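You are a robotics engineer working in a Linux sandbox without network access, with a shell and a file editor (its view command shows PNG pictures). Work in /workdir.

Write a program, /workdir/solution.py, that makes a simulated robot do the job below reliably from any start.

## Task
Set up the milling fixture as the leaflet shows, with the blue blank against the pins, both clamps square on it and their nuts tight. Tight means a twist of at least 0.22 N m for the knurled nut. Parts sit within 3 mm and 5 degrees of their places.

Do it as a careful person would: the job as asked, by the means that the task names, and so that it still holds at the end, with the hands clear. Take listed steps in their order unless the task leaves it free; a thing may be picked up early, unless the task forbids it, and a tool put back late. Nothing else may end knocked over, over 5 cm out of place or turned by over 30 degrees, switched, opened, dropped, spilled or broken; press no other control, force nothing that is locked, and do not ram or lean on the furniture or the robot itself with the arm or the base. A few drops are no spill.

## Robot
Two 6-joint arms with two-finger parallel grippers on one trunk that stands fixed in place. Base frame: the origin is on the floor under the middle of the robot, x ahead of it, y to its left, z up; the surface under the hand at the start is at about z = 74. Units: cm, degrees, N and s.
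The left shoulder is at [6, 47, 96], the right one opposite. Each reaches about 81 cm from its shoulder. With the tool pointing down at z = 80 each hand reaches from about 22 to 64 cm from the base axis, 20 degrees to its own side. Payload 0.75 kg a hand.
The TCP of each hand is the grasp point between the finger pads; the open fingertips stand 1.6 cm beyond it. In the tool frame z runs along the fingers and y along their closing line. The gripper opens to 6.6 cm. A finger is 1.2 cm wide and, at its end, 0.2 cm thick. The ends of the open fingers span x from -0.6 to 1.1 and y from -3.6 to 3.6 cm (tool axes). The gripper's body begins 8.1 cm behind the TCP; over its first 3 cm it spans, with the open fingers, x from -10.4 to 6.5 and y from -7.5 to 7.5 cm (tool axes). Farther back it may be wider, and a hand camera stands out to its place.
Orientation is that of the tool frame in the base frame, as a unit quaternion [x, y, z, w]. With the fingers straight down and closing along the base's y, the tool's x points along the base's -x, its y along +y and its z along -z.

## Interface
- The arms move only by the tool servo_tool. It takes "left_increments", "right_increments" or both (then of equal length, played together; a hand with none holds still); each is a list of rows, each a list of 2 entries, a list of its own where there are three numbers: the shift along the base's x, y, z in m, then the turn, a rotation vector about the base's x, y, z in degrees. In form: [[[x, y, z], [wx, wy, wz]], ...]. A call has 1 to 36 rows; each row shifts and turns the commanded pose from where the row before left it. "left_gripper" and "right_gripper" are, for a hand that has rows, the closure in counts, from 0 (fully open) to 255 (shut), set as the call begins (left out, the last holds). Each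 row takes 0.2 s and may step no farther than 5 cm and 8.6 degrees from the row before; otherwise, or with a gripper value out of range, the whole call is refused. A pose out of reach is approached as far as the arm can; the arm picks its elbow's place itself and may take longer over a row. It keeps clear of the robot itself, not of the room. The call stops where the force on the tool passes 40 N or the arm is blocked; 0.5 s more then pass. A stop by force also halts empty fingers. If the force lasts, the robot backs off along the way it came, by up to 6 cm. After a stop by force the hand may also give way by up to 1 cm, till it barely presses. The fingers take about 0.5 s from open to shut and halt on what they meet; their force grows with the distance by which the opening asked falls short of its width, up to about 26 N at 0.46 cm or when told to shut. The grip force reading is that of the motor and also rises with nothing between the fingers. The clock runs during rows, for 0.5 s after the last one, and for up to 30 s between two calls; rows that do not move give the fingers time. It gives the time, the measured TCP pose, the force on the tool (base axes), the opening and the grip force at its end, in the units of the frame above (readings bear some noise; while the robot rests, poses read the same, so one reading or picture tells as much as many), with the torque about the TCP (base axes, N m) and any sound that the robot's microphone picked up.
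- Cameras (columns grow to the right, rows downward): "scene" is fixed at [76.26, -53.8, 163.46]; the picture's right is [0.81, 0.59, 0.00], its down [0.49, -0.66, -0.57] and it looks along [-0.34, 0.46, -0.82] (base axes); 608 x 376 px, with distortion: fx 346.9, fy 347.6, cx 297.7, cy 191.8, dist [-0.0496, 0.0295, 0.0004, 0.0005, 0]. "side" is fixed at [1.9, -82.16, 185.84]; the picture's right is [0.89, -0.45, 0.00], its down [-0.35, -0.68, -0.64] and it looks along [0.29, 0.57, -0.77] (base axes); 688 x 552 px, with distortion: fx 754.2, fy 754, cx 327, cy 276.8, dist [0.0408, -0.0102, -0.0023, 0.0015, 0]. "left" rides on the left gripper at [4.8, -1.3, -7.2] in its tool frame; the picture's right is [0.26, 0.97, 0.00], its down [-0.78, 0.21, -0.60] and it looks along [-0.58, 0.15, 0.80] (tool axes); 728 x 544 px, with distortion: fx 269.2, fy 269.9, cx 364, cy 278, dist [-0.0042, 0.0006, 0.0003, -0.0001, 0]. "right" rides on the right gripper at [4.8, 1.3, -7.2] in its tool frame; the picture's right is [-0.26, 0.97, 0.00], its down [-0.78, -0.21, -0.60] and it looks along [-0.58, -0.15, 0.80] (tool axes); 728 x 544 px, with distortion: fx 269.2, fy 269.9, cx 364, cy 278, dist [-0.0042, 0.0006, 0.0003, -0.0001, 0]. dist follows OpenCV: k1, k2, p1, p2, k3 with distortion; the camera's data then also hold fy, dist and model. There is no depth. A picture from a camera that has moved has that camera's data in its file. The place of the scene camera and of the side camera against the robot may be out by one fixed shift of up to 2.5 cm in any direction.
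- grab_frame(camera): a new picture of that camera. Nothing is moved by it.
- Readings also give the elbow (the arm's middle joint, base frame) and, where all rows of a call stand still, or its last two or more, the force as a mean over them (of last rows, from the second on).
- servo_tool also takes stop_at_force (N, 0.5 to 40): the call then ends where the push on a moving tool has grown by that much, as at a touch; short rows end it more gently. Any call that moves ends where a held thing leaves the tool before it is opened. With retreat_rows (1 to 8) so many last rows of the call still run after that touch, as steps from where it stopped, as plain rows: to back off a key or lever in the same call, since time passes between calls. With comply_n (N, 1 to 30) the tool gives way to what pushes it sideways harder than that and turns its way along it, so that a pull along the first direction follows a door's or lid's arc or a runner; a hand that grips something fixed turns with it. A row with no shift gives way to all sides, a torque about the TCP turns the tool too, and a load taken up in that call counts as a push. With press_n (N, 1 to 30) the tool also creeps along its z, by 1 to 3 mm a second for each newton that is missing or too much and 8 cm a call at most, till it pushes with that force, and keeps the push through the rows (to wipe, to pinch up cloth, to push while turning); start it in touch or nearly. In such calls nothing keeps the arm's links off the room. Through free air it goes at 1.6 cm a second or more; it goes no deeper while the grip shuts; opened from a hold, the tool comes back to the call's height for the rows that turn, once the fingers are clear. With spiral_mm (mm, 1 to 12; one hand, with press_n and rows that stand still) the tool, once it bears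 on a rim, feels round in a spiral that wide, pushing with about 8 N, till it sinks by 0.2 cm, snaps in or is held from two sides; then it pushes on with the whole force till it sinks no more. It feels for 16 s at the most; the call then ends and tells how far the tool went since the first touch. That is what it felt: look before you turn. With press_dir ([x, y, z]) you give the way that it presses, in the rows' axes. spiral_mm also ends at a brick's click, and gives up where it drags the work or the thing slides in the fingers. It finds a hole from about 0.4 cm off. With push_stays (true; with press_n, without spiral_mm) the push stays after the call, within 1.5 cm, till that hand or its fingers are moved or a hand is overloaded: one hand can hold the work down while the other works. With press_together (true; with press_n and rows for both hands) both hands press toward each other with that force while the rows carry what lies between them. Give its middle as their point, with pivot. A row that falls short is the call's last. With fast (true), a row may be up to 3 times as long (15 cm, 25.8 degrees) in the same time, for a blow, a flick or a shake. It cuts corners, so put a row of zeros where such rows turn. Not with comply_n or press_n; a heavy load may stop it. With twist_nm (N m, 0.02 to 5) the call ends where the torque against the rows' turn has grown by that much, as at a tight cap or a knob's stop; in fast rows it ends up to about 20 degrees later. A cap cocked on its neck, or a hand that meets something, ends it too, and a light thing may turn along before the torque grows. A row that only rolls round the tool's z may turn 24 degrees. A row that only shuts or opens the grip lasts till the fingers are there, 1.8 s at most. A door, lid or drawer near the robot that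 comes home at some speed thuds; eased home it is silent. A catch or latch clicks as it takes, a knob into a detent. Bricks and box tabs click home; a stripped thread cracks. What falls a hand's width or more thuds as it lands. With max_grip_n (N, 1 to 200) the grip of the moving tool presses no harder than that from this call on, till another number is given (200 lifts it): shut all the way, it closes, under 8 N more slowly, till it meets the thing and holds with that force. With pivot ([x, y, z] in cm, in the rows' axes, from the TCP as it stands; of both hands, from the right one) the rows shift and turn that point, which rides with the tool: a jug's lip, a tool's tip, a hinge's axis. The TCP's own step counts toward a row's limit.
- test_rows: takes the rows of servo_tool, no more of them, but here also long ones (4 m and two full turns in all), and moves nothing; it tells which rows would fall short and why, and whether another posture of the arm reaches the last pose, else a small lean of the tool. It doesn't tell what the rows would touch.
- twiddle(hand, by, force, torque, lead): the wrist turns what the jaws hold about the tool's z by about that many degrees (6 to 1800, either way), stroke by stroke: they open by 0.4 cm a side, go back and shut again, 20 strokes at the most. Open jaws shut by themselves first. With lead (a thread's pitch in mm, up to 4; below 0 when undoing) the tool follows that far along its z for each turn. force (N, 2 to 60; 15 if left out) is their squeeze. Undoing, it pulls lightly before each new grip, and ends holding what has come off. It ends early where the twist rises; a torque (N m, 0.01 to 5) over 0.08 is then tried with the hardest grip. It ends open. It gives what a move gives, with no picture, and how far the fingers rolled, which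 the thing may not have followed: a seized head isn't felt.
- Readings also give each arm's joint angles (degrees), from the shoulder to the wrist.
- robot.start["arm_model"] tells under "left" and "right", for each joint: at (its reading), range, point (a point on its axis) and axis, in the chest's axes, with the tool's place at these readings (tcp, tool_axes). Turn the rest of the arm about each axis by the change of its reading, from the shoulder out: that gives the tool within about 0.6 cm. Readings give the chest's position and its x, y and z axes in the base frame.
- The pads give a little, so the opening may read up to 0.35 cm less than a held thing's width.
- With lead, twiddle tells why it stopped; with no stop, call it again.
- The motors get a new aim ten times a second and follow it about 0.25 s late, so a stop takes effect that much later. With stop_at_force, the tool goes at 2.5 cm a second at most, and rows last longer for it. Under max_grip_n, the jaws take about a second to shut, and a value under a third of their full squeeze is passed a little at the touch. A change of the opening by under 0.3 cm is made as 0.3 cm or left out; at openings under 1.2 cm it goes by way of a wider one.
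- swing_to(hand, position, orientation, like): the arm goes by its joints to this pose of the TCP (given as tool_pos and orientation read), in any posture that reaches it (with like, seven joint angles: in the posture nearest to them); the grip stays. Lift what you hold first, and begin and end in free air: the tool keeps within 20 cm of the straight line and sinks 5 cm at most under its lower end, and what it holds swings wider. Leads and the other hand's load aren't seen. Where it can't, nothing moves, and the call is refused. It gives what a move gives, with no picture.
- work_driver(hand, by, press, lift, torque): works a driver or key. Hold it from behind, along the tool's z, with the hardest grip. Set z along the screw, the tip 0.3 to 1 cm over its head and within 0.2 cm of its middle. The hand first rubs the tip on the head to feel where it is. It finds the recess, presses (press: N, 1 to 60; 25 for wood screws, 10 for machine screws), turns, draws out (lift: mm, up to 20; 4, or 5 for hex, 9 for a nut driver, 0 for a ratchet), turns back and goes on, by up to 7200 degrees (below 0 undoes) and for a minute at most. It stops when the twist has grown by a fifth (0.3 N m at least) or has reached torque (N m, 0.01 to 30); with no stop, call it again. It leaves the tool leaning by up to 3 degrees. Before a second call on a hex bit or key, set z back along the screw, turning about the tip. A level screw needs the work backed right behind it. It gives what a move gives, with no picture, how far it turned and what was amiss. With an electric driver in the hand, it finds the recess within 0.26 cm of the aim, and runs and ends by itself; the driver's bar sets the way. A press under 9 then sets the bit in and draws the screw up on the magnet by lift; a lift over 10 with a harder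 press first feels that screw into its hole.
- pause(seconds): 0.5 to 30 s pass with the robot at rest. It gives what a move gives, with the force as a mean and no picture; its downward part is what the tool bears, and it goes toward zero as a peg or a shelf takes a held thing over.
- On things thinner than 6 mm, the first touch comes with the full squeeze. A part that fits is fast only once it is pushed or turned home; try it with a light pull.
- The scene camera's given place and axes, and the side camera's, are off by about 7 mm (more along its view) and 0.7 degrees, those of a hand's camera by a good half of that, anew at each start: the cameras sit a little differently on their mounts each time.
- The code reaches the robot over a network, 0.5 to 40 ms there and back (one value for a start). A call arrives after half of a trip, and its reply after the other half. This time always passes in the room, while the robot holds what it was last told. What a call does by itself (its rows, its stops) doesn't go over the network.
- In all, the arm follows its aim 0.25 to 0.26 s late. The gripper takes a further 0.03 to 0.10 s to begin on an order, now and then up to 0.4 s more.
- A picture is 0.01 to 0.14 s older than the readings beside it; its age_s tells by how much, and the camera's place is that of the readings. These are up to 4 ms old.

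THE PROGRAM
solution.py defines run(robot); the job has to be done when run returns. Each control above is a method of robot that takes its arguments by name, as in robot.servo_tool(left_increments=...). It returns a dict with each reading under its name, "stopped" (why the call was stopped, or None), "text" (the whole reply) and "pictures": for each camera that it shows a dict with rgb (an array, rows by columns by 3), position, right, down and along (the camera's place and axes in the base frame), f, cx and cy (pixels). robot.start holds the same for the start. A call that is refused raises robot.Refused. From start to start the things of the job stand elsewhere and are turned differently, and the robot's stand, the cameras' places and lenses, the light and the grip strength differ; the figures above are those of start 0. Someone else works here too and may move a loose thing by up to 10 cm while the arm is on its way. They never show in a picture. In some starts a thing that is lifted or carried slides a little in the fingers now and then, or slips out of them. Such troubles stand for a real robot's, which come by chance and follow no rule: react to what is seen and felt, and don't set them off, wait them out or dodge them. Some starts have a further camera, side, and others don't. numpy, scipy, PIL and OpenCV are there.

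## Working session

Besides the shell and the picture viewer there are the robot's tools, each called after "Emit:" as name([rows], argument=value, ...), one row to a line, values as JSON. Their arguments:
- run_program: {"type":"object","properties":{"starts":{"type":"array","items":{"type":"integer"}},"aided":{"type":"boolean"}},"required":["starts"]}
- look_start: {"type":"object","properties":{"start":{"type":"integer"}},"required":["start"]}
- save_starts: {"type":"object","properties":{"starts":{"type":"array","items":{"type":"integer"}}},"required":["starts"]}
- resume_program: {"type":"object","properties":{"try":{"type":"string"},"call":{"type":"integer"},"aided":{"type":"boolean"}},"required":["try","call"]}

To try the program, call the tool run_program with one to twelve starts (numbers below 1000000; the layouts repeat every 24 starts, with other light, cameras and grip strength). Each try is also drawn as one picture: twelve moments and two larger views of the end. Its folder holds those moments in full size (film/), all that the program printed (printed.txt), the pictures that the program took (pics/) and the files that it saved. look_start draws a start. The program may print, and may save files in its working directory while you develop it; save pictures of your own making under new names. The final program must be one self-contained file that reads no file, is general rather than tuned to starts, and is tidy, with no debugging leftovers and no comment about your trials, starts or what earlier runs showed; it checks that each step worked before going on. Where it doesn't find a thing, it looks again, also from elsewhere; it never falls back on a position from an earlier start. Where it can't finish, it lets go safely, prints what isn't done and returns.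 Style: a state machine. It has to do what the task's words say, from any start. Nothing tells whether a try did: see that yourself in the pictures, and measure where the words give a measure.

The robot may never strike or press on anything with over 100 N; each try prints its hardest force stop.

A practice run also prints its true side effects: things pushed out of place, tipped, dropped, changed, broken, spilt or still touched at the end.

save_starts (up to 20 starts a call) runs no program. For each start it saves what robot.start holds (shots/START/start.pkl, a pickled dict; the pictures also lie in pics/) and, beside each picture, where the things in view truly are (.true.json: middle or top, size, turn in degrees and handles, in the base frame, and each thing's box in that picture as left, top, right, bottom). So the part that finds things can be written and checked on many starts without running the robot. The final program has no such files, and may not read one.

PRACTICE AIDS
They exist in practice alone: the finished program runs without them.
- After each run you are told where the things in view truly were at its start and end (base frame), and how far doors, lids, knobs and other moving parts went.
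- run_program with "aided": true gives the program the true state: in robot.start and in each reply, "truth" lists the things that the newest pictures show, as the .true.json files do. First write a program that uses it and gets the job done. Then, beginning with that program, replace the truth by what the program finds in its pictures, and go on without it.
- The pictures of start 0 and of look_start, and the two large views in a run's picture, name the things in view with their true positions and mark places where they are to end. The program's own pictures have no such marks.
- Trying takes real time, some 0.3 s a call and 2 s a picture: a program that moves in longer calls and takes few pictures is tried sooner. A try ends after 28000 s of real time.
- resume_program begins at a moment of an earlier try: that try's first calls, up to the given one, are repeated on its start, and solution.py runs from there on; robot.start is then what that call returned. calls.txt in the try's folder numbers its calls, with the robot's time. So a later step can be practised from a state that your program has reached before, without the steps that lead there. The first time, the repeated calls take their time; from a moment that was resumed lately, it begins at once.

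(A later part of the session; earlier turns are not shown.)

Emit:
run_program(starts=[192,193,194,195,196,197,198,199,200,201,202,203])

```text
start 192: the program ran to its end; ended at 998 s after 594 calls; force stops 0; side effects: none; picture: runs/064_start192/film.png
truly, at the start (base frame, cm): rest button middle [33.8, 24.9, 75.3], turned 109.0 degrees; rest button middle [44.2, 5.4, 75.3], turned -99.0 degrees; rest button middle [30.9, -4.8, 75.3], turned -134.0 degrees; locating pin middle [48.7, 27.2, 75.8], turned 154.0 degrees; locating pin middle [30.6, 9.5, 75.8], turned 146.0 degrees; locating pin middle [33.1, 14.4, 75.8], turned 162.0 degrees; heel post middle [56.3, -9.9, 75.9], turned 8.0 degrees; heel post middle [31.3, 1.6, 75.9], turned 142.0 degrees; blued blank middle [68.9, -28.2, 74.6], turned 173.0 degrees; strap clamp middle [55.8, -29.5, 74.6], turned 166.0 degrees; thick washer middle [29.6, -23.8, 75.9], turned -94.0 degrees; strap clamp middle [47.1, -34.1, 74.6], turned 88.0 degrees; thick washer middle [29.2, -29.8, 75.9], turned -94.0 degrees; knurled nut middle [37.1, -31.9, 74.8], turned -145.0 degrees; knurled nut middle [47.6, -48.0, 74.8], turned -4.0 degrees; pin stand middle [44.0, 17.0, 75.1], turned -90.0 degrees
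truly, at the end (base frame, cm): rest button middle [44.0, -14.0, 76.3], turned 23.0 degrees; rest button middle [44.0, -6.0, 76.3], turned -144.0 degrees; rest button middle [42.0, -10.0, 76.3], turned -120.0 degrees; locating pin middle [40.0, -16.0, 76.8], turned 45.0 degrees; locating pin middle [42.0, -2.0, 76.8], turned 135.0 degrees; locating pin middle [40.0, -4.0, 76.8], turned 53.0 degrees; heel post middle [50.0, -6.0, 76.9], turned -16.0 degrees; heel post middle [50.0, -14.0, 76.9], turned 76.0 degrees; blued blank middle [42.6, -10.2, 78.2], turned -90.0 degrees; strap clamp middle [47.1, -6.0, 79.4], turned -90.0 degrees; thick washer middle [46.0, -6.1, 80.2], turned -144.0 degrees; strap clamp middle [47.3, -14.1, 79.4], turned -90.0 degrees; thick washer middle [46.0, -14.0, 80.2], turned -79.0 degrees; knurled nut middle [46.0, -6.0, 81.2], turned 151.0 degrees; knurled nut middle [46.0, -14.0, 81.2], turned -23.0 degrees; washer board middle [29.4, -26.8, 75.0], turned -94.0 degrees

start 193: the program ran to its end; ended at 912 s after 472 calls; force stops 0; side effects: none; picture: runs/064_start193/film.png
truly, at the start (base frame, cm): rest button middle [47.6, 15.6, 75.3], turned -57.0 degrees; rest button middle [43.9, 4.2, 75.3], turned -64.0 degrees; rest button middle [43.9, -3.4, 75.3], turned 7.0 degrees; locating pin middle [43.9, 35.9, 75.8], turned 137.0 degrees; locating pin middle [40.6, 17.8, 75.8], turned 178.0 degrees; locating pin middle [52.4, 16.6, 75.8], turned 46.0 degrees; heel post middle [65.0, 26.0, 75.9], turned -45.0 degrees; heel post middle [68.1, 13.8, 75.9], turned 102.0 degrees; blued blank middle [70.3, -40.3, 74.6], turned 76.0 degrees; strap clamp middle [54.8, -16.2, 74.6], turned 75.0 degrees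; thick washer middle [44.9, -24.1, 75.9], turned -86.0 degrees; strap clamp middle [59.1, -30.9, 74.6], turned -13.0 degrees; thick washer middle [45.3, -30.1, 75.9], turned -86.0 degrees; knurled nut middle [45.2, -42.2, 74.8], turned 112.0 degrees; knurled nut middle [51.7, -33.0, 74.8], turned -16.0 degrees; washer board middle [45.1, -27.1, 75.0], turned -86.0 degrees
truly, at the end (base frame, cm): rest button middle [54.0, -4.0, 76.3], turned -88.0 degrees; rest button middle [54.0, 4.0, 76.3], turned -43.0 degrees; locating pin middle [50.0, -6.0, 76.8], turned 45.0 degrees; locating pin middle [50.0, 6.0, 76.8], turned -165.0 degrees; locating pin middle [52.0, 8.0, 76.8], turned 30.0 degrees; heel post middle [60.0, -4.0, 76.9], turned -15.0 degrees; heel post middle [60.0, 4.0, 76.9], turned 45.0 degrees; blued blank middle [52.5, -0.6, 78.2], turned 90.0 degrees; strap clamp middle [54.8, -16.2, 74.6], turned 75.0 degrees; thick washer middle [44.9, -24.1, 75.9], turned -86.0 degrees; strap clamp middle [59.1, -30.9, 74.6], turned -13.0 degrees; thick washer middle [45.3, -30.1, 75.9], turned -86.0 degrees; knurled nut middle [45.2, -42.2, 74.8], turned 112.0 degrees; knurled nut middle [51.7, -33.0, 74.8], turned -16.0 degrees; washer board middle [45.1, -27.1, 75.0], turned -86.0 degrees; pin stand middle [54.0, 27.0, 75.1], turned -90.0 degrees
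place: the button has turned in the fingers
recover: the button has turned in the fingers
check: the blank does not sit in its place
choose: no hand can get at the blank
search: no blank is to be seen
search: no blank is to be seen
choose: no hand can get at the blank
search: no blank is to be seen
not done: a blank is not in its place
not done: a clamp is not in its place
not done: a clamp is not in its place
not done: a washer is not in its place
not done: a washer is not in its place
not done: a nut is not in its place
not done: a nut is not in its place

start 194: the program ran to its end; ended at 1083 s after 638 calls; force stops 0; side effects: none; picture: runs/064_start194/film.png
truly, at the start (base frame, cm): rest button middle [51.8, 26.4, 75.3], turned 14.0 degrees; rest button middle [33.8, 17.1, 75.3], turned -41.0 degrees; rest button middle [32.7, 52.6, 75.3], turned 5.0 degrees; locating pin middle [30.2, 37.1, 75.8], turned -133.0 degrees; locating pin middle [29.5, 16.1, 75.8], turned 169.0 degrees; locating pin middle [28.7, 23.1, 75.8], turned 28.0 degrees; heel post middle [56.6, 20.7, 75.9], turned 119.0 degrees; heel post middle [26.9, 26.9, 75.9], turned -66.0 degrees; blued blank middle [62.0, -2.4, 74.6], turned -97.0 degrees; strap clamp middle [46.7, -8.7, 74.6], turned 19.0 degrees; thick washer middle [30.6, -15.8, 75.9], turned -56.0 degrees; strap clamp middle [54.6, -19.6, 74.6], turned -9.0 degrees; thick washer middle [33.9, -20.8, 75.9], turned -56.0 degrees; knurled nut middle [43.9, -31.4, 74.8], turned -166.0 degrees; knurled nut middle [60.5, -24.0, 74.8], turned -79.0 degrees; washer board middle [32.3, -18.3, 75.0], turned -56.0 degrees
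truly, at the end (base frame, cm): rest button middle [44.0, 14.0, 76.3], turned 15.0 degrees; rest button middle [44.0, 6.0, 76.3], turned 36.0 degrees; locating pin middle [40.0, 4.0, 76.8], turned -75.0 degrees; locating pin middle [42.0, 18.0, 76.8], turned -135.0 degrees; locating pin middle [40.0, 16.0, 76.8], turned 150.0 degrees; heel post middle [50.0, 6.0, 76.9], turned -101.0 degrees; blued blank middle [42.6, 9.9, 78.2], turned -90.0 degrees; strap clamp middle [47.1, 13.9, 79.4], turned -90.0 degrees; thick washer middle [46.0, 13.9, 80.2], turned -58.0 degrees; strap clamp middle [47.2, 6.0, 79.4], turned -89.0 degrees; thick washer middle [46.0, 5.9, 80.2], turned -130.0 degrees; knurled nut middle [46.0, 6.0, 81.2], turned 121.0 degrees; knurled nut middle [46.0, 14.0, 81.2], turned -121.0 degrees; pin stand middle [44.0, 37.0, 75.1], turned -90.0 degrees; washer board middle [32.2, -18.3, 75.0], turned -57.0 degrees
pick: stopped in row 4 (left hand): the held thing left the tool; the commanded pose is now the measured one
place: stopped in row 3 (right hand): the held thing left the tool; the commanded pose is now the measured one
pick: stopped in row 4 (left hand): the held thing left the tool; the commanded pose is now the measured one

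start 195: the program ran to its end; ended at 1068 s after 634 calls; force stops 1, the hardest at 40 N; side effects: none; picture: runs/064_start195/film.png
truly, at the start (base frame, cm): rest button middle [54.5, 31.4, 75.3], turned -118.0 degrees; rest button middle [28.9, 3.8, 75.3], turned -70.0 degrees; rest button middle [32.6, 12.1, 75.3], turned 59.0 degrees; locating pin middle [53.6, 44.8, 75.8], turned 129.0 degrees; locating pin middle [41.5, 38.0, 76.6], turned -105.0 degrees; locating pin middle [29.9, 37.1, 74.7], turned -106.0 degrees; heel post middle [31.6, 23.8, 75.9], turned -135.0 degrees; heel post middle [56.0, 21.1, 75.9], turned -37.0 degrees; blued blank middle [59.9, -21.4, 74.6], turned -162.0 degrees; strap clamp middle [50.9, -7.6, 74.6], turned -86.0 degrees; thick washer middle [35.5, -17.6, 75.9], turned -104.0 degrees; strap clamp middle [45.0, -14.1, 74.6], turned -111.0 degrees; thick washer middle [34.1, -23.5, 75.9], turned -104.0 degrees; knurled nut middle [46.2, -24.9, 74.8], turned 75.0 degrees; knurled nut middle [42.6, -34.6, 74.8], turned -151.0 degrees; pin stand middle [41.5, 38.0, 75.1], turned -105.0 degrees
truly, at the end (base frame, cm): rest button middle [44.0, 6.0, 76.3], turned -119.0 degrees; rest button middle [42.0, 10.0, 76.3], turned -26.0 degrees; rest button middle [44.0, 14.0, 76.3], turned 45.0 degrees; locating pin middle [40.0, 16.0, 76.8], turned 107.0 degrees; locating pin middle [42.0, 18.0, 76.8], turned -165.0 degrees; locating pin middle [40.0, 4.0, 76.8], turned 135.0 degrees; heel post middle [50.0, 6.0, 76.9], turned -151.0 degrees; heel post middle [50.0, 14.0, 76.9], turned -7.0 degrees; blued blank middle [42.6, 9.8, 78.2], turned -90.0 degrees; strap clamp middle [47.2, 14.0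, 79.4], turned -89.0 degrees; thick washer middle [46.0, 13.9, 80.2], turned -163.0 degrees; strap clamp middle [47.2, 5.9, 79.4], turned -90.0 degrees; thick washer middle [46.0, 6.0, 80.2], turned 180.0 degrees; knurled nut middle [46.0, 14.0, 81.2], turned -25.0 degrees; knurled nut middle [46.0, 6.0, 81.2], turned 153.0 degrees; pin stand middle [41.5, 38.1, 75.1], turned -105.0 degrees
place: the washer has turned in the fingers
pick: stopped in row 1 (left hand): the force on the tool passed its limit at 40 N (the readings are from after the stop); the commanded pose is now the measured one

start 196: the program ran to its end; ended at 1169 s after 750 calls; force stops 0; side effects: none; picture: runs/064_start196/film.png
truly, at the start (base frame, cm): rest button middle [42.7, 40.0, 75.3], turned -101.0 degrees; rest button middle [64.8, 27.5, 75.3], turned 104.0 degrees; rest button middle [38.6, 36.8, 75.3], turned 110.0 degrees; locating pin middle [38.7, 28.8, 74.7], turned 84.0 degrees; locating pin middle [41.9, 16.0, 75.8], turned 126.0 degrees; locating pin middle [57.2, 17.2, 75.8], turned -119.0 degrees; heel post middle [33.9, 29.8, 75.9], turned -85.0 degrees; heel post middle [38.5, -0.6, 75.9], turned 49.0 degrees; blued blank middle [64.0, -19.1, 74.6], turned 74.0 degrees; strap clamp middle [44.7, -16.9, 74.6], turned 72.0 degrees; thick washer middle [38.5, -26.5, 75.9], turned -120.0 degrees; strap clamp middle [54.3, -25.9, 74.6], turned -179.0 degrees; thick washer middle [35.6, -31.8, 75.9], turned -120.0 degrees; knurled nut middle [45.9, -35.9, 74.8], turned -150.0 degrees; knurled nut middle [56.4, -37.3, 74.8], turned -152.0 degrees; washer board middle [37.0, -29.1, 75.0], turned -120.0 degrees
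truly, at the end (base frame, cm): rest button middle [47.0, 0.0, 76.3], turned -71.0 degrees; rest button middle [49.0, -4.0, 76.3], turned 75.0 degrees; rest button middle [49.0, 4.0, 76.3], turned 16.0 degrees; locating pin middle [45.0, -6.0, 76.8], turned -135.0 degrees; locating pin middle [47.0, 8.0, 76.8], turned 157.0 degrees; locating pin middle [45.0, 6.0, 76.8], turned -75.0 degrees; heel post middle [55.0, -4.0, 76.9], turned -88.0 degrees; heel post middle [55.0, 4.0, 76.9], turned 139.0 degrees; blued blank middle [47.6, -0.2, 78.2], turned 90.0 degrees; strap clamp middle [52.2, 4.0, 79.4], turned -90.0 degrees; thick washer middle [51.0, 3.9, 80.2], turned -30.0 degrees; strap clamp middle [52.2, -4.0, 79.4], turned -89.0 degrees; thick washer middle [51.0, -4.1, 80.2], turned 137.0 degrees; knurled nut middle [51.0, 4.0, 81.2], turned 122.0 degrees; knurled nut middle [51.0, -4.0, 81.2], turned -179.0 degrees; washer board middle [36.9, -29.3, 75.0], turned -120.0 degrees

start 197: the program ran to its end; ended at 1213 s after 810 calls; force stops 0; side effects: none; picture: runs/064_start197/film.png
truly, at the start (base frame, cm): rest button middle [63.5, 18.3, 75.3], turned -66.0 degrees; rest button middle [59.9, 18.8, 75.3], turned 62.0 degrees; rest button middle [55.3, 33.1, 75.3], turned -153.0 degrees; locating pin middle [56.0, 29.3, 75.8], turned -157.0 degrees; locating pin middle [44.0, 37.0, 76.6], turned -90.0 degrees; locating pin middle [30.1, 23.0, 75.8], turned -179.0 degrees; heel post middle [54.2, 23.1, 75.9], turned 124.0 degrees; heel post middle [32.6, 36.5, 75.9], turned -76.0 degrees; blued blank middle [61.1, -14.7, 74.6], turned 119.0 degrees; strap clamp middle [44.7, -7.5, 74.6], turned 79.0 degrees; thick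 washer middle [34.7, -15.5, 75.9], turned -104.0 degrees; strap clamp middle [44.1, -16.8, 74.6], turned -109.0 degrees; thick washer middle [33.2, -21.4, 75.9], turned -104.0 degrees; knurled nut middle [47.7, -31.8, 74.8], turned -80.0 degrees; knurled nut middle [45.5, -23.2, 74.8], turned -119.0 degrees; washer board middle [33.9, -18.4, 75.0], turned -104.0 degrees
truly, at the end (base frame, cm): rest button middle [42.0, 10.0, 76.3], turned -41.0 degrees; rest button middle [44.0, 14.0, 76.3], turned 77.0 degrees; rest button middle [44.0, 6.0, 76.3], turned -138.0 degrees; locating pin middle [40.0, 16.0, 76.8], turned -135.0 degrees; locating pin middle [40.0, 4.0, 76.8], turned -171.0 degrees; locating pin middle [42.0, 18.0, 76.8], turned 75.0 degrees; heel post middle [50.0, 14.0, 76.9], turned 94.0 degrees; heel post middle [50.0, 6.0, 76.9], turned -136.0 degrees; blued blank middle [42.5, 9.9, 78.2], turned 90.0 degrees; strap clamp middle [47.0, 14.0, 79.4], turned -89.0 degrees; thick washer middle [45.9, 13.9, 80.2], turned -29.0 degrees; strap clamp middle [47.2, 6.0, 79.4], turned -89.0 degrees; thick washer middle [45.9, 6.0, 80.2], turned -150.0 degrees; knurled nut middle [46.0, 9.9, 77.2], turned 70.0 degrees; knurled nut middle [46.0, 14.0, 81.2], turned -28.0 degrees; pin stand middle [43.9, 37.0, 75.1], turned -90.0 degrees
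check: the nut is not where it was put
choose: no hand can get at the nut
choose: no hand can get at the nut
search: no nut is to be seen
choose: no hand can get at the nut
choose: no hand can get at the nut
search: no nut is to be seen
not done: a nut is not in its place

start 198: the program ran to its end; ended at 1042 s after 633 calls; force stops 0; side effects: none; picture: runs/064_start198/film.png
truly, at the start (base frame, cm): rest button middle [42.0, -2.0, 76.3], turned -127.0 degrees; rest button middle [33.4, 16.3, 75.3], turned 149.0 degrees; rest button middle [56.6, -16.9, 74.7], turned -101.0 degrees; locating pin middle [45.0, 29.2, 75.8], turned -171.0 degrees; locating pin middle [29.5, 16.7, 75.8], turned -23.0 degrees; locating pin middle [39.3, 7.0, 75.8], turned 169.0 degrees; heel post middle [58.2, -3.2, 75.9], turned -11.0 degrees; heel post middle [53.2, 6.9, 75.9], turned -71.0 degrees; blued blank middle [68.0, -28.0, 74.6], turned -7.0 degrees; strap clamp middle [49.0, -28.7, 74.6], turned 153.0 degrees; thick washer middle [38.3, -35.2, 75.9], turned -103.0 degrees; strap clamp middle [47.3, -41.0, 74.6], turned 45.0 degrees; thick washer middle [37.0, -41.1, 75.9], turned -103.0 degrees; knurled nut middle [36.8, -50.4, 74.8], turned -121.0 degrees; knurled nut middle [63.3, -48.9, 74.8], turned 72.0 degrees; pin stand middle [44.0, 17.0, 75.1], turned -90.0 degrees
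truly, at the end (base frame, cm): rest button middle [44.0, -6.0, 76.3], turned -135.0 degrees; rest button middle [42.0, -10.0, 76.3], turned -166.0 degrees; rest button middle [44.0, -14.0, 76.3], turned -140.0 degrees; locating pin middle [40.0, -16.0, 76.8], turned 76.0 degrees; locating pin middle [40.0, -4.0, 76.8], turned -135.0 degrees; locating pin middle [42.0, -2.0, 76.8], turned 135.0 degrees; heel post middle [50.0, -6.0, 76.9], turned 45.0 degrees; heel post middle [50.0, -14.0, 76.9], turned -26.0 degrees; blued blank middle [42.6, -10.2, 78.2], turned 90.0 degrees; strap clamp middle [47.3, -6.0, 79.4], turned -89.0 degrees; thick washer middle [46.0, -6.1, 80.2], turned -132.0 degrees; strap clamp middle [47.2, -14.1, 79.4], turned -89.0 degrees; thick washer middle [46.0, -14.1, 80.2], turned -58.0 degrees; knurled nut middle [46.0, -6.0, 81.2], turned -26.0 degrees; knurled nut middle [46.0, -14.0, 81.2], turned 73.0 degrees; washer board middle [37.6, -38.1, 75.0], turned -103.0 degrees

start 199: the program ran to its end; ended at 1107 s after 695 calls; force stops 0; side effects: none; picture: runs/064_start199/film.png
truly, at the start (base frame, cm): rest button middle [34.2, 1.2, 75.3], turned 64.0 degrees; rest button middle [37.6, 38.0, 75.3], turned -153.0 degrees; rest button middle [35.1, 25.9, 75.3], turned 141.0 degrees; locating pin middle [37.5, 29.8, 75.8], turned -72.0 degrees; locating pin middle [33.7, 18.9, 75.8], turned 48.0 degrees; locating pin middle [33.2, 7.3, 75.8], turned 144.0 degrees; heel post middle [35.4, 33.3, 75.9], turned 55.0 degrees; heel post middle [64.7, 14.9, 75.9], turned 84.0 degrees; blued blank middle [70.4, -31.4, 74.6], turned -20.0 degrees; strap clamp middle [57.2, -17.9, 74.6], turned 31.0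 degrees; thick washer middle [39.8, -23.1, 75.9], turned -98.0 degrees; strap clamp middle [39.1, -13.6, 74.6], turned -122.0 degrees; thick washer middle [39.0, -29.0, 75.9], turned -98.0 degrees; knurled nut middle [49.9, -42.1, 74.8], turned 52.0 degrees; knurled nut middle [57.3, -26.8, 74.8], turned -63.0 degrees; washer board middle [39.4, -26.1, 75.0], turned -98.0 degrees
truly, at the end (base frame, cm): rest button middle [49.0, 4.0, 76.3], turned 105.0 degrees; rest button middle [49.0, -4.0, 76.3], turned -94.0 degrees; rest button middle [47.0, 0.0, 76.3], turned 65.0 degrees; locating pin middle [45.0, -6.0, 76.8], turned -165.0 degrees; locating pin middle [45.0, 6.0, 76.8], turned 165.0 degrees; locating pin middle [47.0, 8.0, 76.8], turned -165.0 degrees; heel post middle [55.0, -4.0, 76.9], turned -61.0 degrees; heel post middle [55.0, 4.0, 76.9], turned 102.0 degrees; blued blank middle [47.6, -0.1, 78.2], turned 90.0 degrees; strap clamp middle [52.1, -4.1, 79.4], turned -89.0 degrees; thick washer middle [51.0, 4.0, 80.2], turned -142.0 degrees; strap clamp middle [52.0, 3.9, 79.4], turned -90.0 degrees; thick washer middle [51.0, -4.1, 80.2], turned -37.0 degrees; knurled nut middle [51.0, -4.0, 81.2], turned 0.0 degrees; knurled nut middle [51.0, 4.0, 81.2], turned -45.0 degrees; washer board middle [39.3, -26.1, 75.0], turned -98.0 degrees
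place: stopped in row 5 (right hand): the held thing left the tool; the commanded pose is now the measured one
place: stopped in row 1 (right hand): the held thing left the tool; the commanded pose is now the measured one

start 200: the program ran to its end; ended at 1003 s after 597 calls; force stops 0; side effects: none; picture: runs/064_start200/film.png
truly, at the start (base frame, cm): rest button middle [35.8, 12.6, 75.3], turned 128.0 degrees; rest button middle [27.2, 15.2, 75.3], turned 39.0 degrees; rest button middle [32.5, 44.7, 75.3], turned 87.0 degrees; locating pin middle [31.2, 34.9, 75.8], turned -108.0 degrees; locating pin middle [30.1, 28.5, 75.8], turned 177.0 degrees; locating pin middle [45.4, 26.0, 75.8], turned 144.0 degrees; heel post middle [32.8, 22.7, 75.9], turned -132.0 degrees; heel post middle [27.9, 47.2, 75.9], turned -113.0 degrees; blued blank middle [65.2, -10.9, 74.6], turned 99.0 degrees; strap clamp middle [42.1, -7.2, 74.6], turned -97.0 degrees; thick washer middle [38.1, -16.0, 75.9], turned -98.0 degrees; strap clamp middle [47.8, -17.9, 74.6], turned 25.0 degrees; thick washer middle [37.3, -21.9, 75.9], turned -98.0 degrees; knurled nut middle [31.0, -20.2, 74.8], turned -84.0 degrees; knurled nut middle [47.3, -27.5, 74.8], turned -17.0 degrees; pin stand middle [44.0, 37.0, 75.1], turned -90.0 degrees
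truly, at the end (base frame, cm): rest button middle [42.0, 10.0, 76.3], turned 60.0 degrees; rest button middle [44.0, 6.0, 76.3], turned 137.0 degrees; locating pin middle [40.0, 4.0, 76.8], turned 149.0 degrees; locating pin middle [40.0, 16.0, 76.8], turned 165.0 degrees; locating pin middle [42.0, 18.0, 76.8], turned 135.0 degrees; heel post middle [50.0, 14.0, 76.9], turned -25.0 degrees; heel post middle [50.0, 6.0, 76.9], turned 139.0 degrees; blued blank middle [42.6, 9.8, 78.2], turned 90.0 degrees; strap clamp middle [47.1, 14.0, 79.4], turned -89.0 degrees; thick washer middle [46.0, 13.9, 80.2], turned -20.0 degrees; strap clamp middle [47.0, 6.0, 79.4], turned -89.0 degrees; thick washer middle [46.0, 5.9, 80.2], turned -127.0 degrees; knurled nut middle [46.0, 14.0, 81.2], turned 0.0 degrees; knurled nut middle [46.0, 6.0, 81.2], turned 31.0 degrees; pin stand middle [44.0, 37.0, 75.1], turned -90.0 degrees; washer board middle [37.7, -19.0, 75.0], turned -98.0 degrees
place: stopped in row 6 (left hand): the held thing left the tool; the commanded pose is now the measured one

start 201: the program ran to its end; ended at 954 s after 577 calls; force stops 0; side effects: none; picture: runs/064_start201/film.png
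truly, at the start (base frame, cm): rest button middle [33.8, 22.8, 75.3], turned -6.0 degrees; rest button middle [32.2, 7.3, 75.3], turned 178.0 degrees; rest button middle [57.9, 6.8, 75.3], turned 44.0 degrees; locating pin middle [59.5, 13.5, 75.8], turned 144.0 degrees; locating pin middle [45.4, 17.8, 76.6], turned -98.0 degrees; locating pin middle [33.7, -0.8, 75.8], turned -104.0 degrees; heel post middle [29.0, 9.4, 75.9], turned -75.0 degrees; heel post middle [30.1, -2.1, 75.9], turned -107.0 degrees; blued blank middle [55.0, -39.5, 74.6], turned 65.0 degrees; strap clamp middle [44.0, -28.2, 74.6], turned 102.0 degrees; thick washer middle [30.1, -35.0, 75.9], turned -68.0 degrees; strap clamp middle [41.2, -36.5, 74.6], turned 165.0 degrees; thick washer middle [32.4, -40.5, 75.9], turned -68.0 degrees; knurled nut middle [35.5, -52.7, 74.8], turned -107.0 degrees; knurled nut middle [41.1, -48.6, 74.8], turned 176.0 degrees; pin stand middle [45.4, 17.8, 75.1], turned -98.0 degrees
truly, at the end (base frame, cm): rest button middle [44.0, -14.0, 76.3], turned -95.0 degrees; rest button middle [44.0, -6.0, 76.3], turned 104.0 degrees; rest button middle [42.0, -10.0, 76.3], turned 14.0 degrees; locating pin middle [40.0, -16.0, 76.8], turned 136.0 degrees; locating pin middle [40.0, -4.0, 76.8], turned -177.0 degrees; locating pin middle [42.0, -2.0, 76.8], turned -105.0 degrees; heel post middle [50.0, -14.0, 76.9], turned -135.0 degrees; heel post middle [50.0, -6.0, 76.9], turned -166.0 degrees; blued blank middle [42.6, -10.2, 78.2], turned 90.0 degrees; strap clamp middle [47.2, -6.0, 79.4], turned -89.0 degrees; thick washer middle [45.9, -6.1, 80.2], turned -127.0 degrees; strap clamp middle [47.1, -14.0, 79.4], turned -89.0 degrees; thick washer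 middle [46.0, -14.1, 80.2], turned -67.0 degrees; knurled nut middle [46.0, -14.0, 81.2], turned -100.0 degrees; knurled nut middle [46.0, -6.0, 81.2], turned -130.0 degrees; washer board middle [31.2, -37.8, 75.0], turned -68.0 degrees

start 202: the program ran to its end; ended at 1227 s after 807 calls; force stops 0; side effects: none; picture: runs/064_start202/film.png
truly, at the start (base frame, cm): rest button middle [67.0, 18.6, 75.3], turned 68.0 degrees; rest button middle [38.1, 24.2, 75.3], turned 52.0 degrees; rest button middle [44.1, 17.2, 75.3], turned 38.0 degrees; locating pin middle [39.3, 30.5, 75.8], turned -154.0 degrees; locating pin middle [59.4, 27.8, 76.6], turned -90.0 degrees; locating pin middle [37.8, 16.8, 75.8], turned 21.0 degrees; heel post middle [61.7, 43.4, 75.9], turned 21.0 degrees; heel post middle [68.2, 10.0, 75.9], turned -45.0 degrees; blued blank middle [66.0, -22.2, 74.6], turned 81.0 degrees; strap clamp middle [51.3, -14.9, 74.6], turned -93.0 degrees; thick washer middle [41.3, -16.1, 75.9], turned -108.0 degrees; strap clamp middle [55.1, -29.7, 74.6], turned -91.0 degrees; thick washer middle [39.5, -21.9, 75.9], turned -108.0 degrees; knurled nut middle [53.0, -38.3, 74.8], turned -34.0 degrees; knurled nut middle [70.3, -36.9, 74.8], turned 109.0 degrees; washer board middle [40.4, -19.0, 75.0], turned -108.0 degrees
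truly, at the end (base frame, cm): rest button middle [52.0, 0.0, 76.3], turned 32.0 degrees; rest button middle [54.0, -4.0, 76.3], turned -70.0 degrees; rest button middle [54.0, 4.0, 76.3], turned 104.0 degrees; locating pin middle [50.0, -6.0, 76.8], turned -113.0 degrees; locating pin middle [50.0, 6.0, 76.8], turned -50.0 degrees; locating pin middle [52.0, 8.0, 76.8], turned 75.0 degrees; heel post middle [60.0, -4.0, 76.9], turned 37.0 degrees; heel post middle [60.0, 4.0, 76.9], turned -75.0 degrees; blued blank middle [52.6, -0.1, 78.2], turned 90.0 degrees; strap clamp middle [57.1, 3.9, 79.4], turned -90.0 degrees; thick washer middle [56.0, 4.0, 80.2], turned -3.0 degrees; strap clamp middle [57.1, -4.1, 79.4], turned -90.0 degrees; thick washer middle [56.0, -4.1, 80.2], turned -59.0 degrees; knurled nut middle [56.0, 4.0, 81.2], turned 8.0 degrees; knurled nut middle [56.0, -4.0, 81.2], turned 76.0 degrees; washer board middle [40.3, -19.1, 75.0], turned -108.0 degrees
place: the washer has turned in the fingers

start 203: the program ran to its end; ended at 1079 s after 708 calls; force stops 0; side effects: none; picture: runs/064_start203/film.png
truly, at the start (base frame, cm): rest button middle [37.1, 43.4, 75.3], turned 27.0 degrees; rest button middle [37.4, 8.9, 75.3], turned 103.0 degrees; rest button middle [32.6, 34.1, 75.3], turned 72.0 degrees; locating pin middle [75.0, 32.2, 75.8], turned -127.0 degrees; locating pin middle [63.2, 16.4, 75.8], turned -59.0 degrees; locating pin middle [42.0, 16.3, 75.8], turned 37.0 degrees; heel post middle [62.7, 29.5, 75.9], turned -170.0 degrees; heel post middle [37.6, 22.8, 75.9], turned -57.0 degrees; blued blank middle [66.1, -29.3, 74.6], turned -128.0 degrees; strap clamp middle [48.8, -18.4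, 74.6], turned -93.0 degrees; thick washer middle [37.8, -17.2, 75.9], turned -100.0 degrees; strap clamp middle [59.6, -16.4, 74.6], turned -93.0 degrees; thick washer middle [36.7, -23.1, 75.9], turned -100.0 degrees; knurled nut middle [38.0, -30.8, 74.8], turned 110.0 degrees; knurled nut middle [48.4, -35.1, 74.8], turned 117.0 degrees; washer board middle [37.3, -20.2, 75.0], turned -100.0 degrees
truly, at the end (base frame, cm): rest button middle [49.0, 4.0, 76.3], turned 86.0 degrees; locating pin middle [45.0, -6.0, 76.8], turned -135.0 degrees; locating pin middle [45.0, 6.0, 76.8], turned -15.0 degrees; locating pin middle [47.0, 8.0, 76.8], turned 75.0 degrees; heel post middle [55.0, -4.0, 76.9], turned 131.0 degrees; heel post middle [55.0, 4.0, 76.9], turned -75.0 degrees; blued blank middle [47.6, -0.2, 78.2], turned -90.0 degrees; strap clamp middle [52.2, -4.0, 79.4], turned -89.0 degrees; thick washer middle [51.0, 3.9, 80.2], turned -130.0 degrees; strap clamp middle [52.2, 4.0, 79.4], turned -90.0 degrees; thick washer middle [51.0, -4.1, 80.2], turned -173.0 degrees; knurled nut middle [51.0, 4.0, 81.2], turned 12.0 degrees; knurled nut middle [51.0, -4.0, 81.2], turned 47.0 degrees; washer board middle [37.1, -20.2, 75.0], turned -100.0 degrees; pin stand middle [49.0, 27.0, 75.1], turned -90.0 degrees
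```

```bash
cd /workdir; cat src/55_handle.py; ls runs/064_start193/pics | tail -50 | tr '\n' ' '; echo; ls runs/064_start197/pics | grep png | tail -70 | tr '\n' ' '
```

```text
# ---------------------------------------------------------------- handling

HOVER = 3.2
ROUTES = ((13.5, 0), (16, 0), (14, 6), (18, 6), (16, 13), (21, 13))


class Hand:
    """An arm at work in the world, and the part that it holds."""

    def __init__(self, arm, world):
        self.arm, self.world = arm, world
        self.part = self.grasp = None
        self.span = 0.0

    @property
    def held_pose(self):
        return self.arm.pose @ self.grasp

    def clearance(self, path):
        """The least gap between the hand, with what it holds, and everything else."""
        tools = [self.arm.pose_at(q) for q in path]
        around = Surroundings(self.world.bodies(self.part), tools[0][:3, 3], np.inf)
        gaps = [around.hand_gap(tool, self.arm.width) for tool in tools]
        if self.part:
            gaps += [around.gap(self.part.shape, tool @ self.grasp) for tool in tools]
        return min(*gaps, *[tool[2, 3] - self.world.bench - 9 for tool in tools])

    def travel(self, goal, **options):
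        """Go up, over everything and down to a pose."""
        arm, routes = self.arm, []
        arm.trim = np.zeros(3)
        for height, back in ROUTES:
            height += self.world.bench
            corners = [arm.raised(arm.pose, height), arm.raised(arm.pose, height, back),
                       arm.raised(goal, height, back), arm.raised(goal, height), goal]
            path, last, gap = [arm.q], arm.pose, 0
            for leg, corner in enumerate(corners):
                if leg in (2, 4) or np.abs(twist(last, corner)).max() > 0.3:
                    rows = arm.way(path[-1], corner, 4.0 if leg == 2 else 3.0, leg != 2)
                    gap = self.clearance(rows) if leg == 2 else gap
                    path, last = path + rows, corner
            routes.append((gap, path[1:]))
            if gap > 1.6:
                break
        arm.follow(max(routes, key=lambda route: route[0])[1], **options)

    def lift(self, height):
        arm = self.arm
        arm.line(arm.raised(arm.pose, min(arm.pose[2, 3] + height, self.world.bench + 17)), free=False)

    def park(self):
        parked = posted(self.arm, PARKED)
        if np.linalg.norm(self.arm.pose[:3, 3] - parked[:3, 3]) > 3:
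            self.travel(parked)

    def look(self, target):
        """A picture; where it shows the plate, the arm's place is corrected by it near a target point."""
        view = self.arm.look()
        if np.linalg.norm(target - self.world.plate[:3, 3]) < 14:
            found = sight_plate(view, self.world.plate, view.pose, 7, (0.15, 0.3 * DEG))
            if found is not None:
                self.arm.trim = self.arm.trim + carry(found[0] @ inverse(view.pose), target) - target
        return self.arm.place(view)

    def take(self, part, tool, span):
        """Go down round a part and grip it."""
        arm = self.arm
        arm.line(tool, 1.0)
        arm.settle(tool, 0.13)
        arm.grip(0)
        self.part, self.grasp, self.span = part, inverse(arm.pose) @ part.pose, span
        if not span:
            self.grasp[1, 3] -= carry(self.grasp, part.shape.middle)[1]
        if not self.holds():
            raise Trouble(f"the fingers missed the {part.kind}")
        arm.load = MASSES.get(part.kind, 0.02)

    def holds(self):
        if self.part is None:
            return False
        return self.arm.width > 0.5 if self.span else -0.45 < self.arm.width - WIDTHS[self.part.kind] < 0.25

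    def let_go(self, opening):
        self.arm.grip(opening)
        self.part, self.arm.load = None, 0.0

    def measure_grasp(self, view):
        """See how the part sits between the fingers."""
        if not self.holds():
            raise Trouble(f"the {self.part.kind} has left the fingers")
        if self.span:
            return
        before = view.tool @ self.grasp
        pose, support = fit_held(self.part.shape, before, view, self.world.bodies(self.part))
        if support < 0.28:
            raise Trouble(f"the {self.part.kind} is not seen between the fingers")
        self.grasp = inverse(view.tool) @ pose
        if np.linalg.norm(twist(before, pose)[3:]) > 12 * DEG:
            raise Trouble(f"the {self.part.kind} has turned in the fingers")

    def tool_for(self, pose, like):
        """The tool's pose, near a given one, that brings the held part to a pose."""
        now = inverse(pose) @ like @ self.grasp
        turn = np.arctan2(now[1, 0] - now[0, 1], now[0, 0] + now[1, 1])
        if self.part.kind in PERIODS:
            turn -= wrap(turn, PERIODS[self.part.kind])
        return pose @ frame(rotation=rot_z(turn)) @ inverse(self.grasp)

    def bring(self, pose, pace=0.8, free=False):
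        self.arm.line(self.tool_for(pose, self.arm.pose), pace, free=free)

    def align(self, pose):
        """Look, and correct the held part's pose in free air."""
        self.measure_grasp(self.look(pose[:3, 3]))
        tool = self.tool_for(pose, self.arm.pose)
        if np.abs(twist(self.arm.pose, tool) / np.repeat([0.3, 2 * DEG], 3)).max() > 1:
            self.arm.line(tool, 0.8)
        self.arm.settle(tool, [0.07, 0.07, 0.25])

    def above(self, place):
        return self.held_pose[2, 3] - place.pose[2, 3]

    def enter(self, place):
        """Get the held part into its hole or over its stud: by aim, and failing that by feel."""
        kind, over = self.part.kind, place.entry + 0.8
        for attempt in range(4):
            self.align(shifted(place.pose, over * UP))
            self.bring(shifted(place.pose, (place.entry - 0.55) * UP), 0.5)
            if kind == "nut":
                self.measure_grasp(self.look(place.pose[:3, 3]))
                if self.has_entered(place, -0.08, 0.16 + 0.08 * attempt):
                    return
            else:
                if not self.has_entered(place, 0.25) and (attempt > 1 or kind == "washer"):
                    self.feel_in(4)
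                if self.has_entered(place, 0.25):
                    self.measure_grasp(self.look(place.pose[:3, 3]))
                    if self.has_entered(place, 0.15, 0.5) and self.sinks(place):
                        return
            self.arm.line(shifted(self.arm.pose, (over - self.above(place)) * UP), free=False)
        raise Trouble(f"the {kind} did not go in")

    def feel_in(self, width):
        """Feel for the hole or stud in a spiral, then lift the fingers off whatever they have come to press on."""
        self.arm.press(5, spiral_mm=width)
        self.arm.line(shifted(self.arm.pose, 0.4 * UP), 0.5, free=False)

    def has_entered(self, place, depth, aside=np.inf):
        """Whether the held part is in by some depth, and no more than so far aside."""
        return self.above(place) < place.entry - depth and np.linalg.norm((self.held_pose - place.pose)[:2, 3]) < aside

    def sinks(self, place):
        """Lower a part that has entered to the height at which it is let go; tells whether it gets there."""
        low = place.release + 0.35 if place.release else place.entry
        if self.above(place) > low:
            self.bring(shifted(place.pose, place.release * UP))
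        if self.above(place) > low:
            self.feel_in(3)
        return self.above(place) <= low

    def lay(self, pose, exactly):
        """Lower the held part until it bears on what is under it."""
        if exactly:
            self.bring(shifted(pose, 0.4 * UP))
            self.arm.settle(self.tool_for(shifted(pose, 0.4 * UP), self.arm.pose), [0.12, 0.12, 0.4])
        self.arm.load = 0.0
        self.bring(shifted(pose, -(0.1 if exactly else 0.3) * UP), 0.5)

    def push_home(self, place, opening):
        """Slide the held blank along the side pins to the end pin, let go, and push it flush with one finger."""
        arm = self.arm
        axes = place.pose[:3, :3]
        arm.push(self.tool_for(place.pose @ frame([0, -0.5, 0]), arm.pose), axes @ [-3, 0, -1])
        for force in (6, 10, 13):
            arm.push(self.tool_for(place.pose, arm.pose), axes @ [-3, force, -2])
            if force > 6 and carry(inverse(place.pose), self.held_pose[:3, 3])[1] > 0:
                break
        arm.get_in_step()
        centred = self.tool_for(place.pose, arm.pose)
        self.let_go(opening)
        play = (opening - WIDTHS["blank"]) / 2
        arm.push(shifted(centred, axes @ [-play, 0.2, 0]), axes @ [-6, 3, 0])
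        # The finger comes off the blank before it goes back along it, or it would draw the blank off the end pin.
        for back in ([-play / 2, 0.7, 0], [-0.1, 0, 0]):
            arm.line(shifted(centred, axes @ back), 0.5, free=False)

    def set_down(self, spots):
        """Lower the held part onto the first free spot that the arm reaches, and let it go."""
        arm, part = self.arm, self.part
        for spot, lean in itertools.product(spots, (0, 25 * DEG)):
            tool = tool_frame(spot, arm.bearing(spot), lean)
            lowest = min(carry(pose, shape.corners)[:, 2].min()
                         for shape, pose in [(part.shape, tool @ self.grasp), *fingers_at(tool, arm.width)])
            tool = shifted(tool, (spot[2] - lowest) * UP)
            around = Surroundings(self.world.bodies(part), spot)
            if strain(arm, tool) < 2 and min(around.hand_gap(tool, arm.width + 1),
                                             around.gap(part.shape, tool @ self.grasp)) > 1:
                self.travel(shifted(tool, HOVER * UP))
                arm.line(tool, 0.8, free=False)
                break
        part.pose = self.held_pose
        self.let_go(arm.width + 1)
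        self.lift(HOVER)
468_left.json 468_left.png 470_left.json 470_left.png 472_left.json 472_left.png 475_left.json 475_left.png 477_left.json 477_left.png 479_left.json 479_left.png 481_left.json 481_left.png 483_left.json 483_left.png 485_left.json 485_left.png 487_left.json 487_left.png 489_left.json 489_left.png 492_right.json 492_right.png 494_right.json 494_right.png 496_right.json 496_right.png 498_right.json 498_right.png 500_right.json 500_right.png 502_right.json 502_right.png 504_right.json 504_right.png 507_right.json 507_right.png 509_right.json 509_right.png 511_right.json 511_right.png 513_right.json 513_right.png 517_left.json 517_left.png 519_left.json 519_left.png 521_left.json 521_left.png 
718_left.png 720_left.png 722_left.png 724_left.png 729_left.png 731_left.png 733_left.png 735_left.png 737_left.png 740_left.png 742_left.png 744_left.png 747_right.png 749_right.png 751_right.png 753_right.png 755_right.png 757_right.png 759_right.png 761_right.png 763_left.png 765_left.png 767_left.png 769_left.png 771_left.png 773_left.png 776_left.png 779_left.png 781_left.png 783_left.png 785_left.png 787_left.png 789_left.png 791_left.png 794_right.png 796_right.png 798_right.png 800_right.png 802_right.png 804_right.png 806_right.png 808_right.png 810_left.png 812_left.png 814_left.png 816_left.png 818_left.png 821_left.png 824_left.png 826_left.png 828_left.png 830_left.png 832_left.png 834_left.png 836_left.png 838_left.png 841_right.png 843_right.png 845_right.png 847_right.png 849_right.png 851_right.png 853_right.png 855_right.png 857_left.png 859_left.png 861_left.png 863_left.png 865_left.png 868_left.png 
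```

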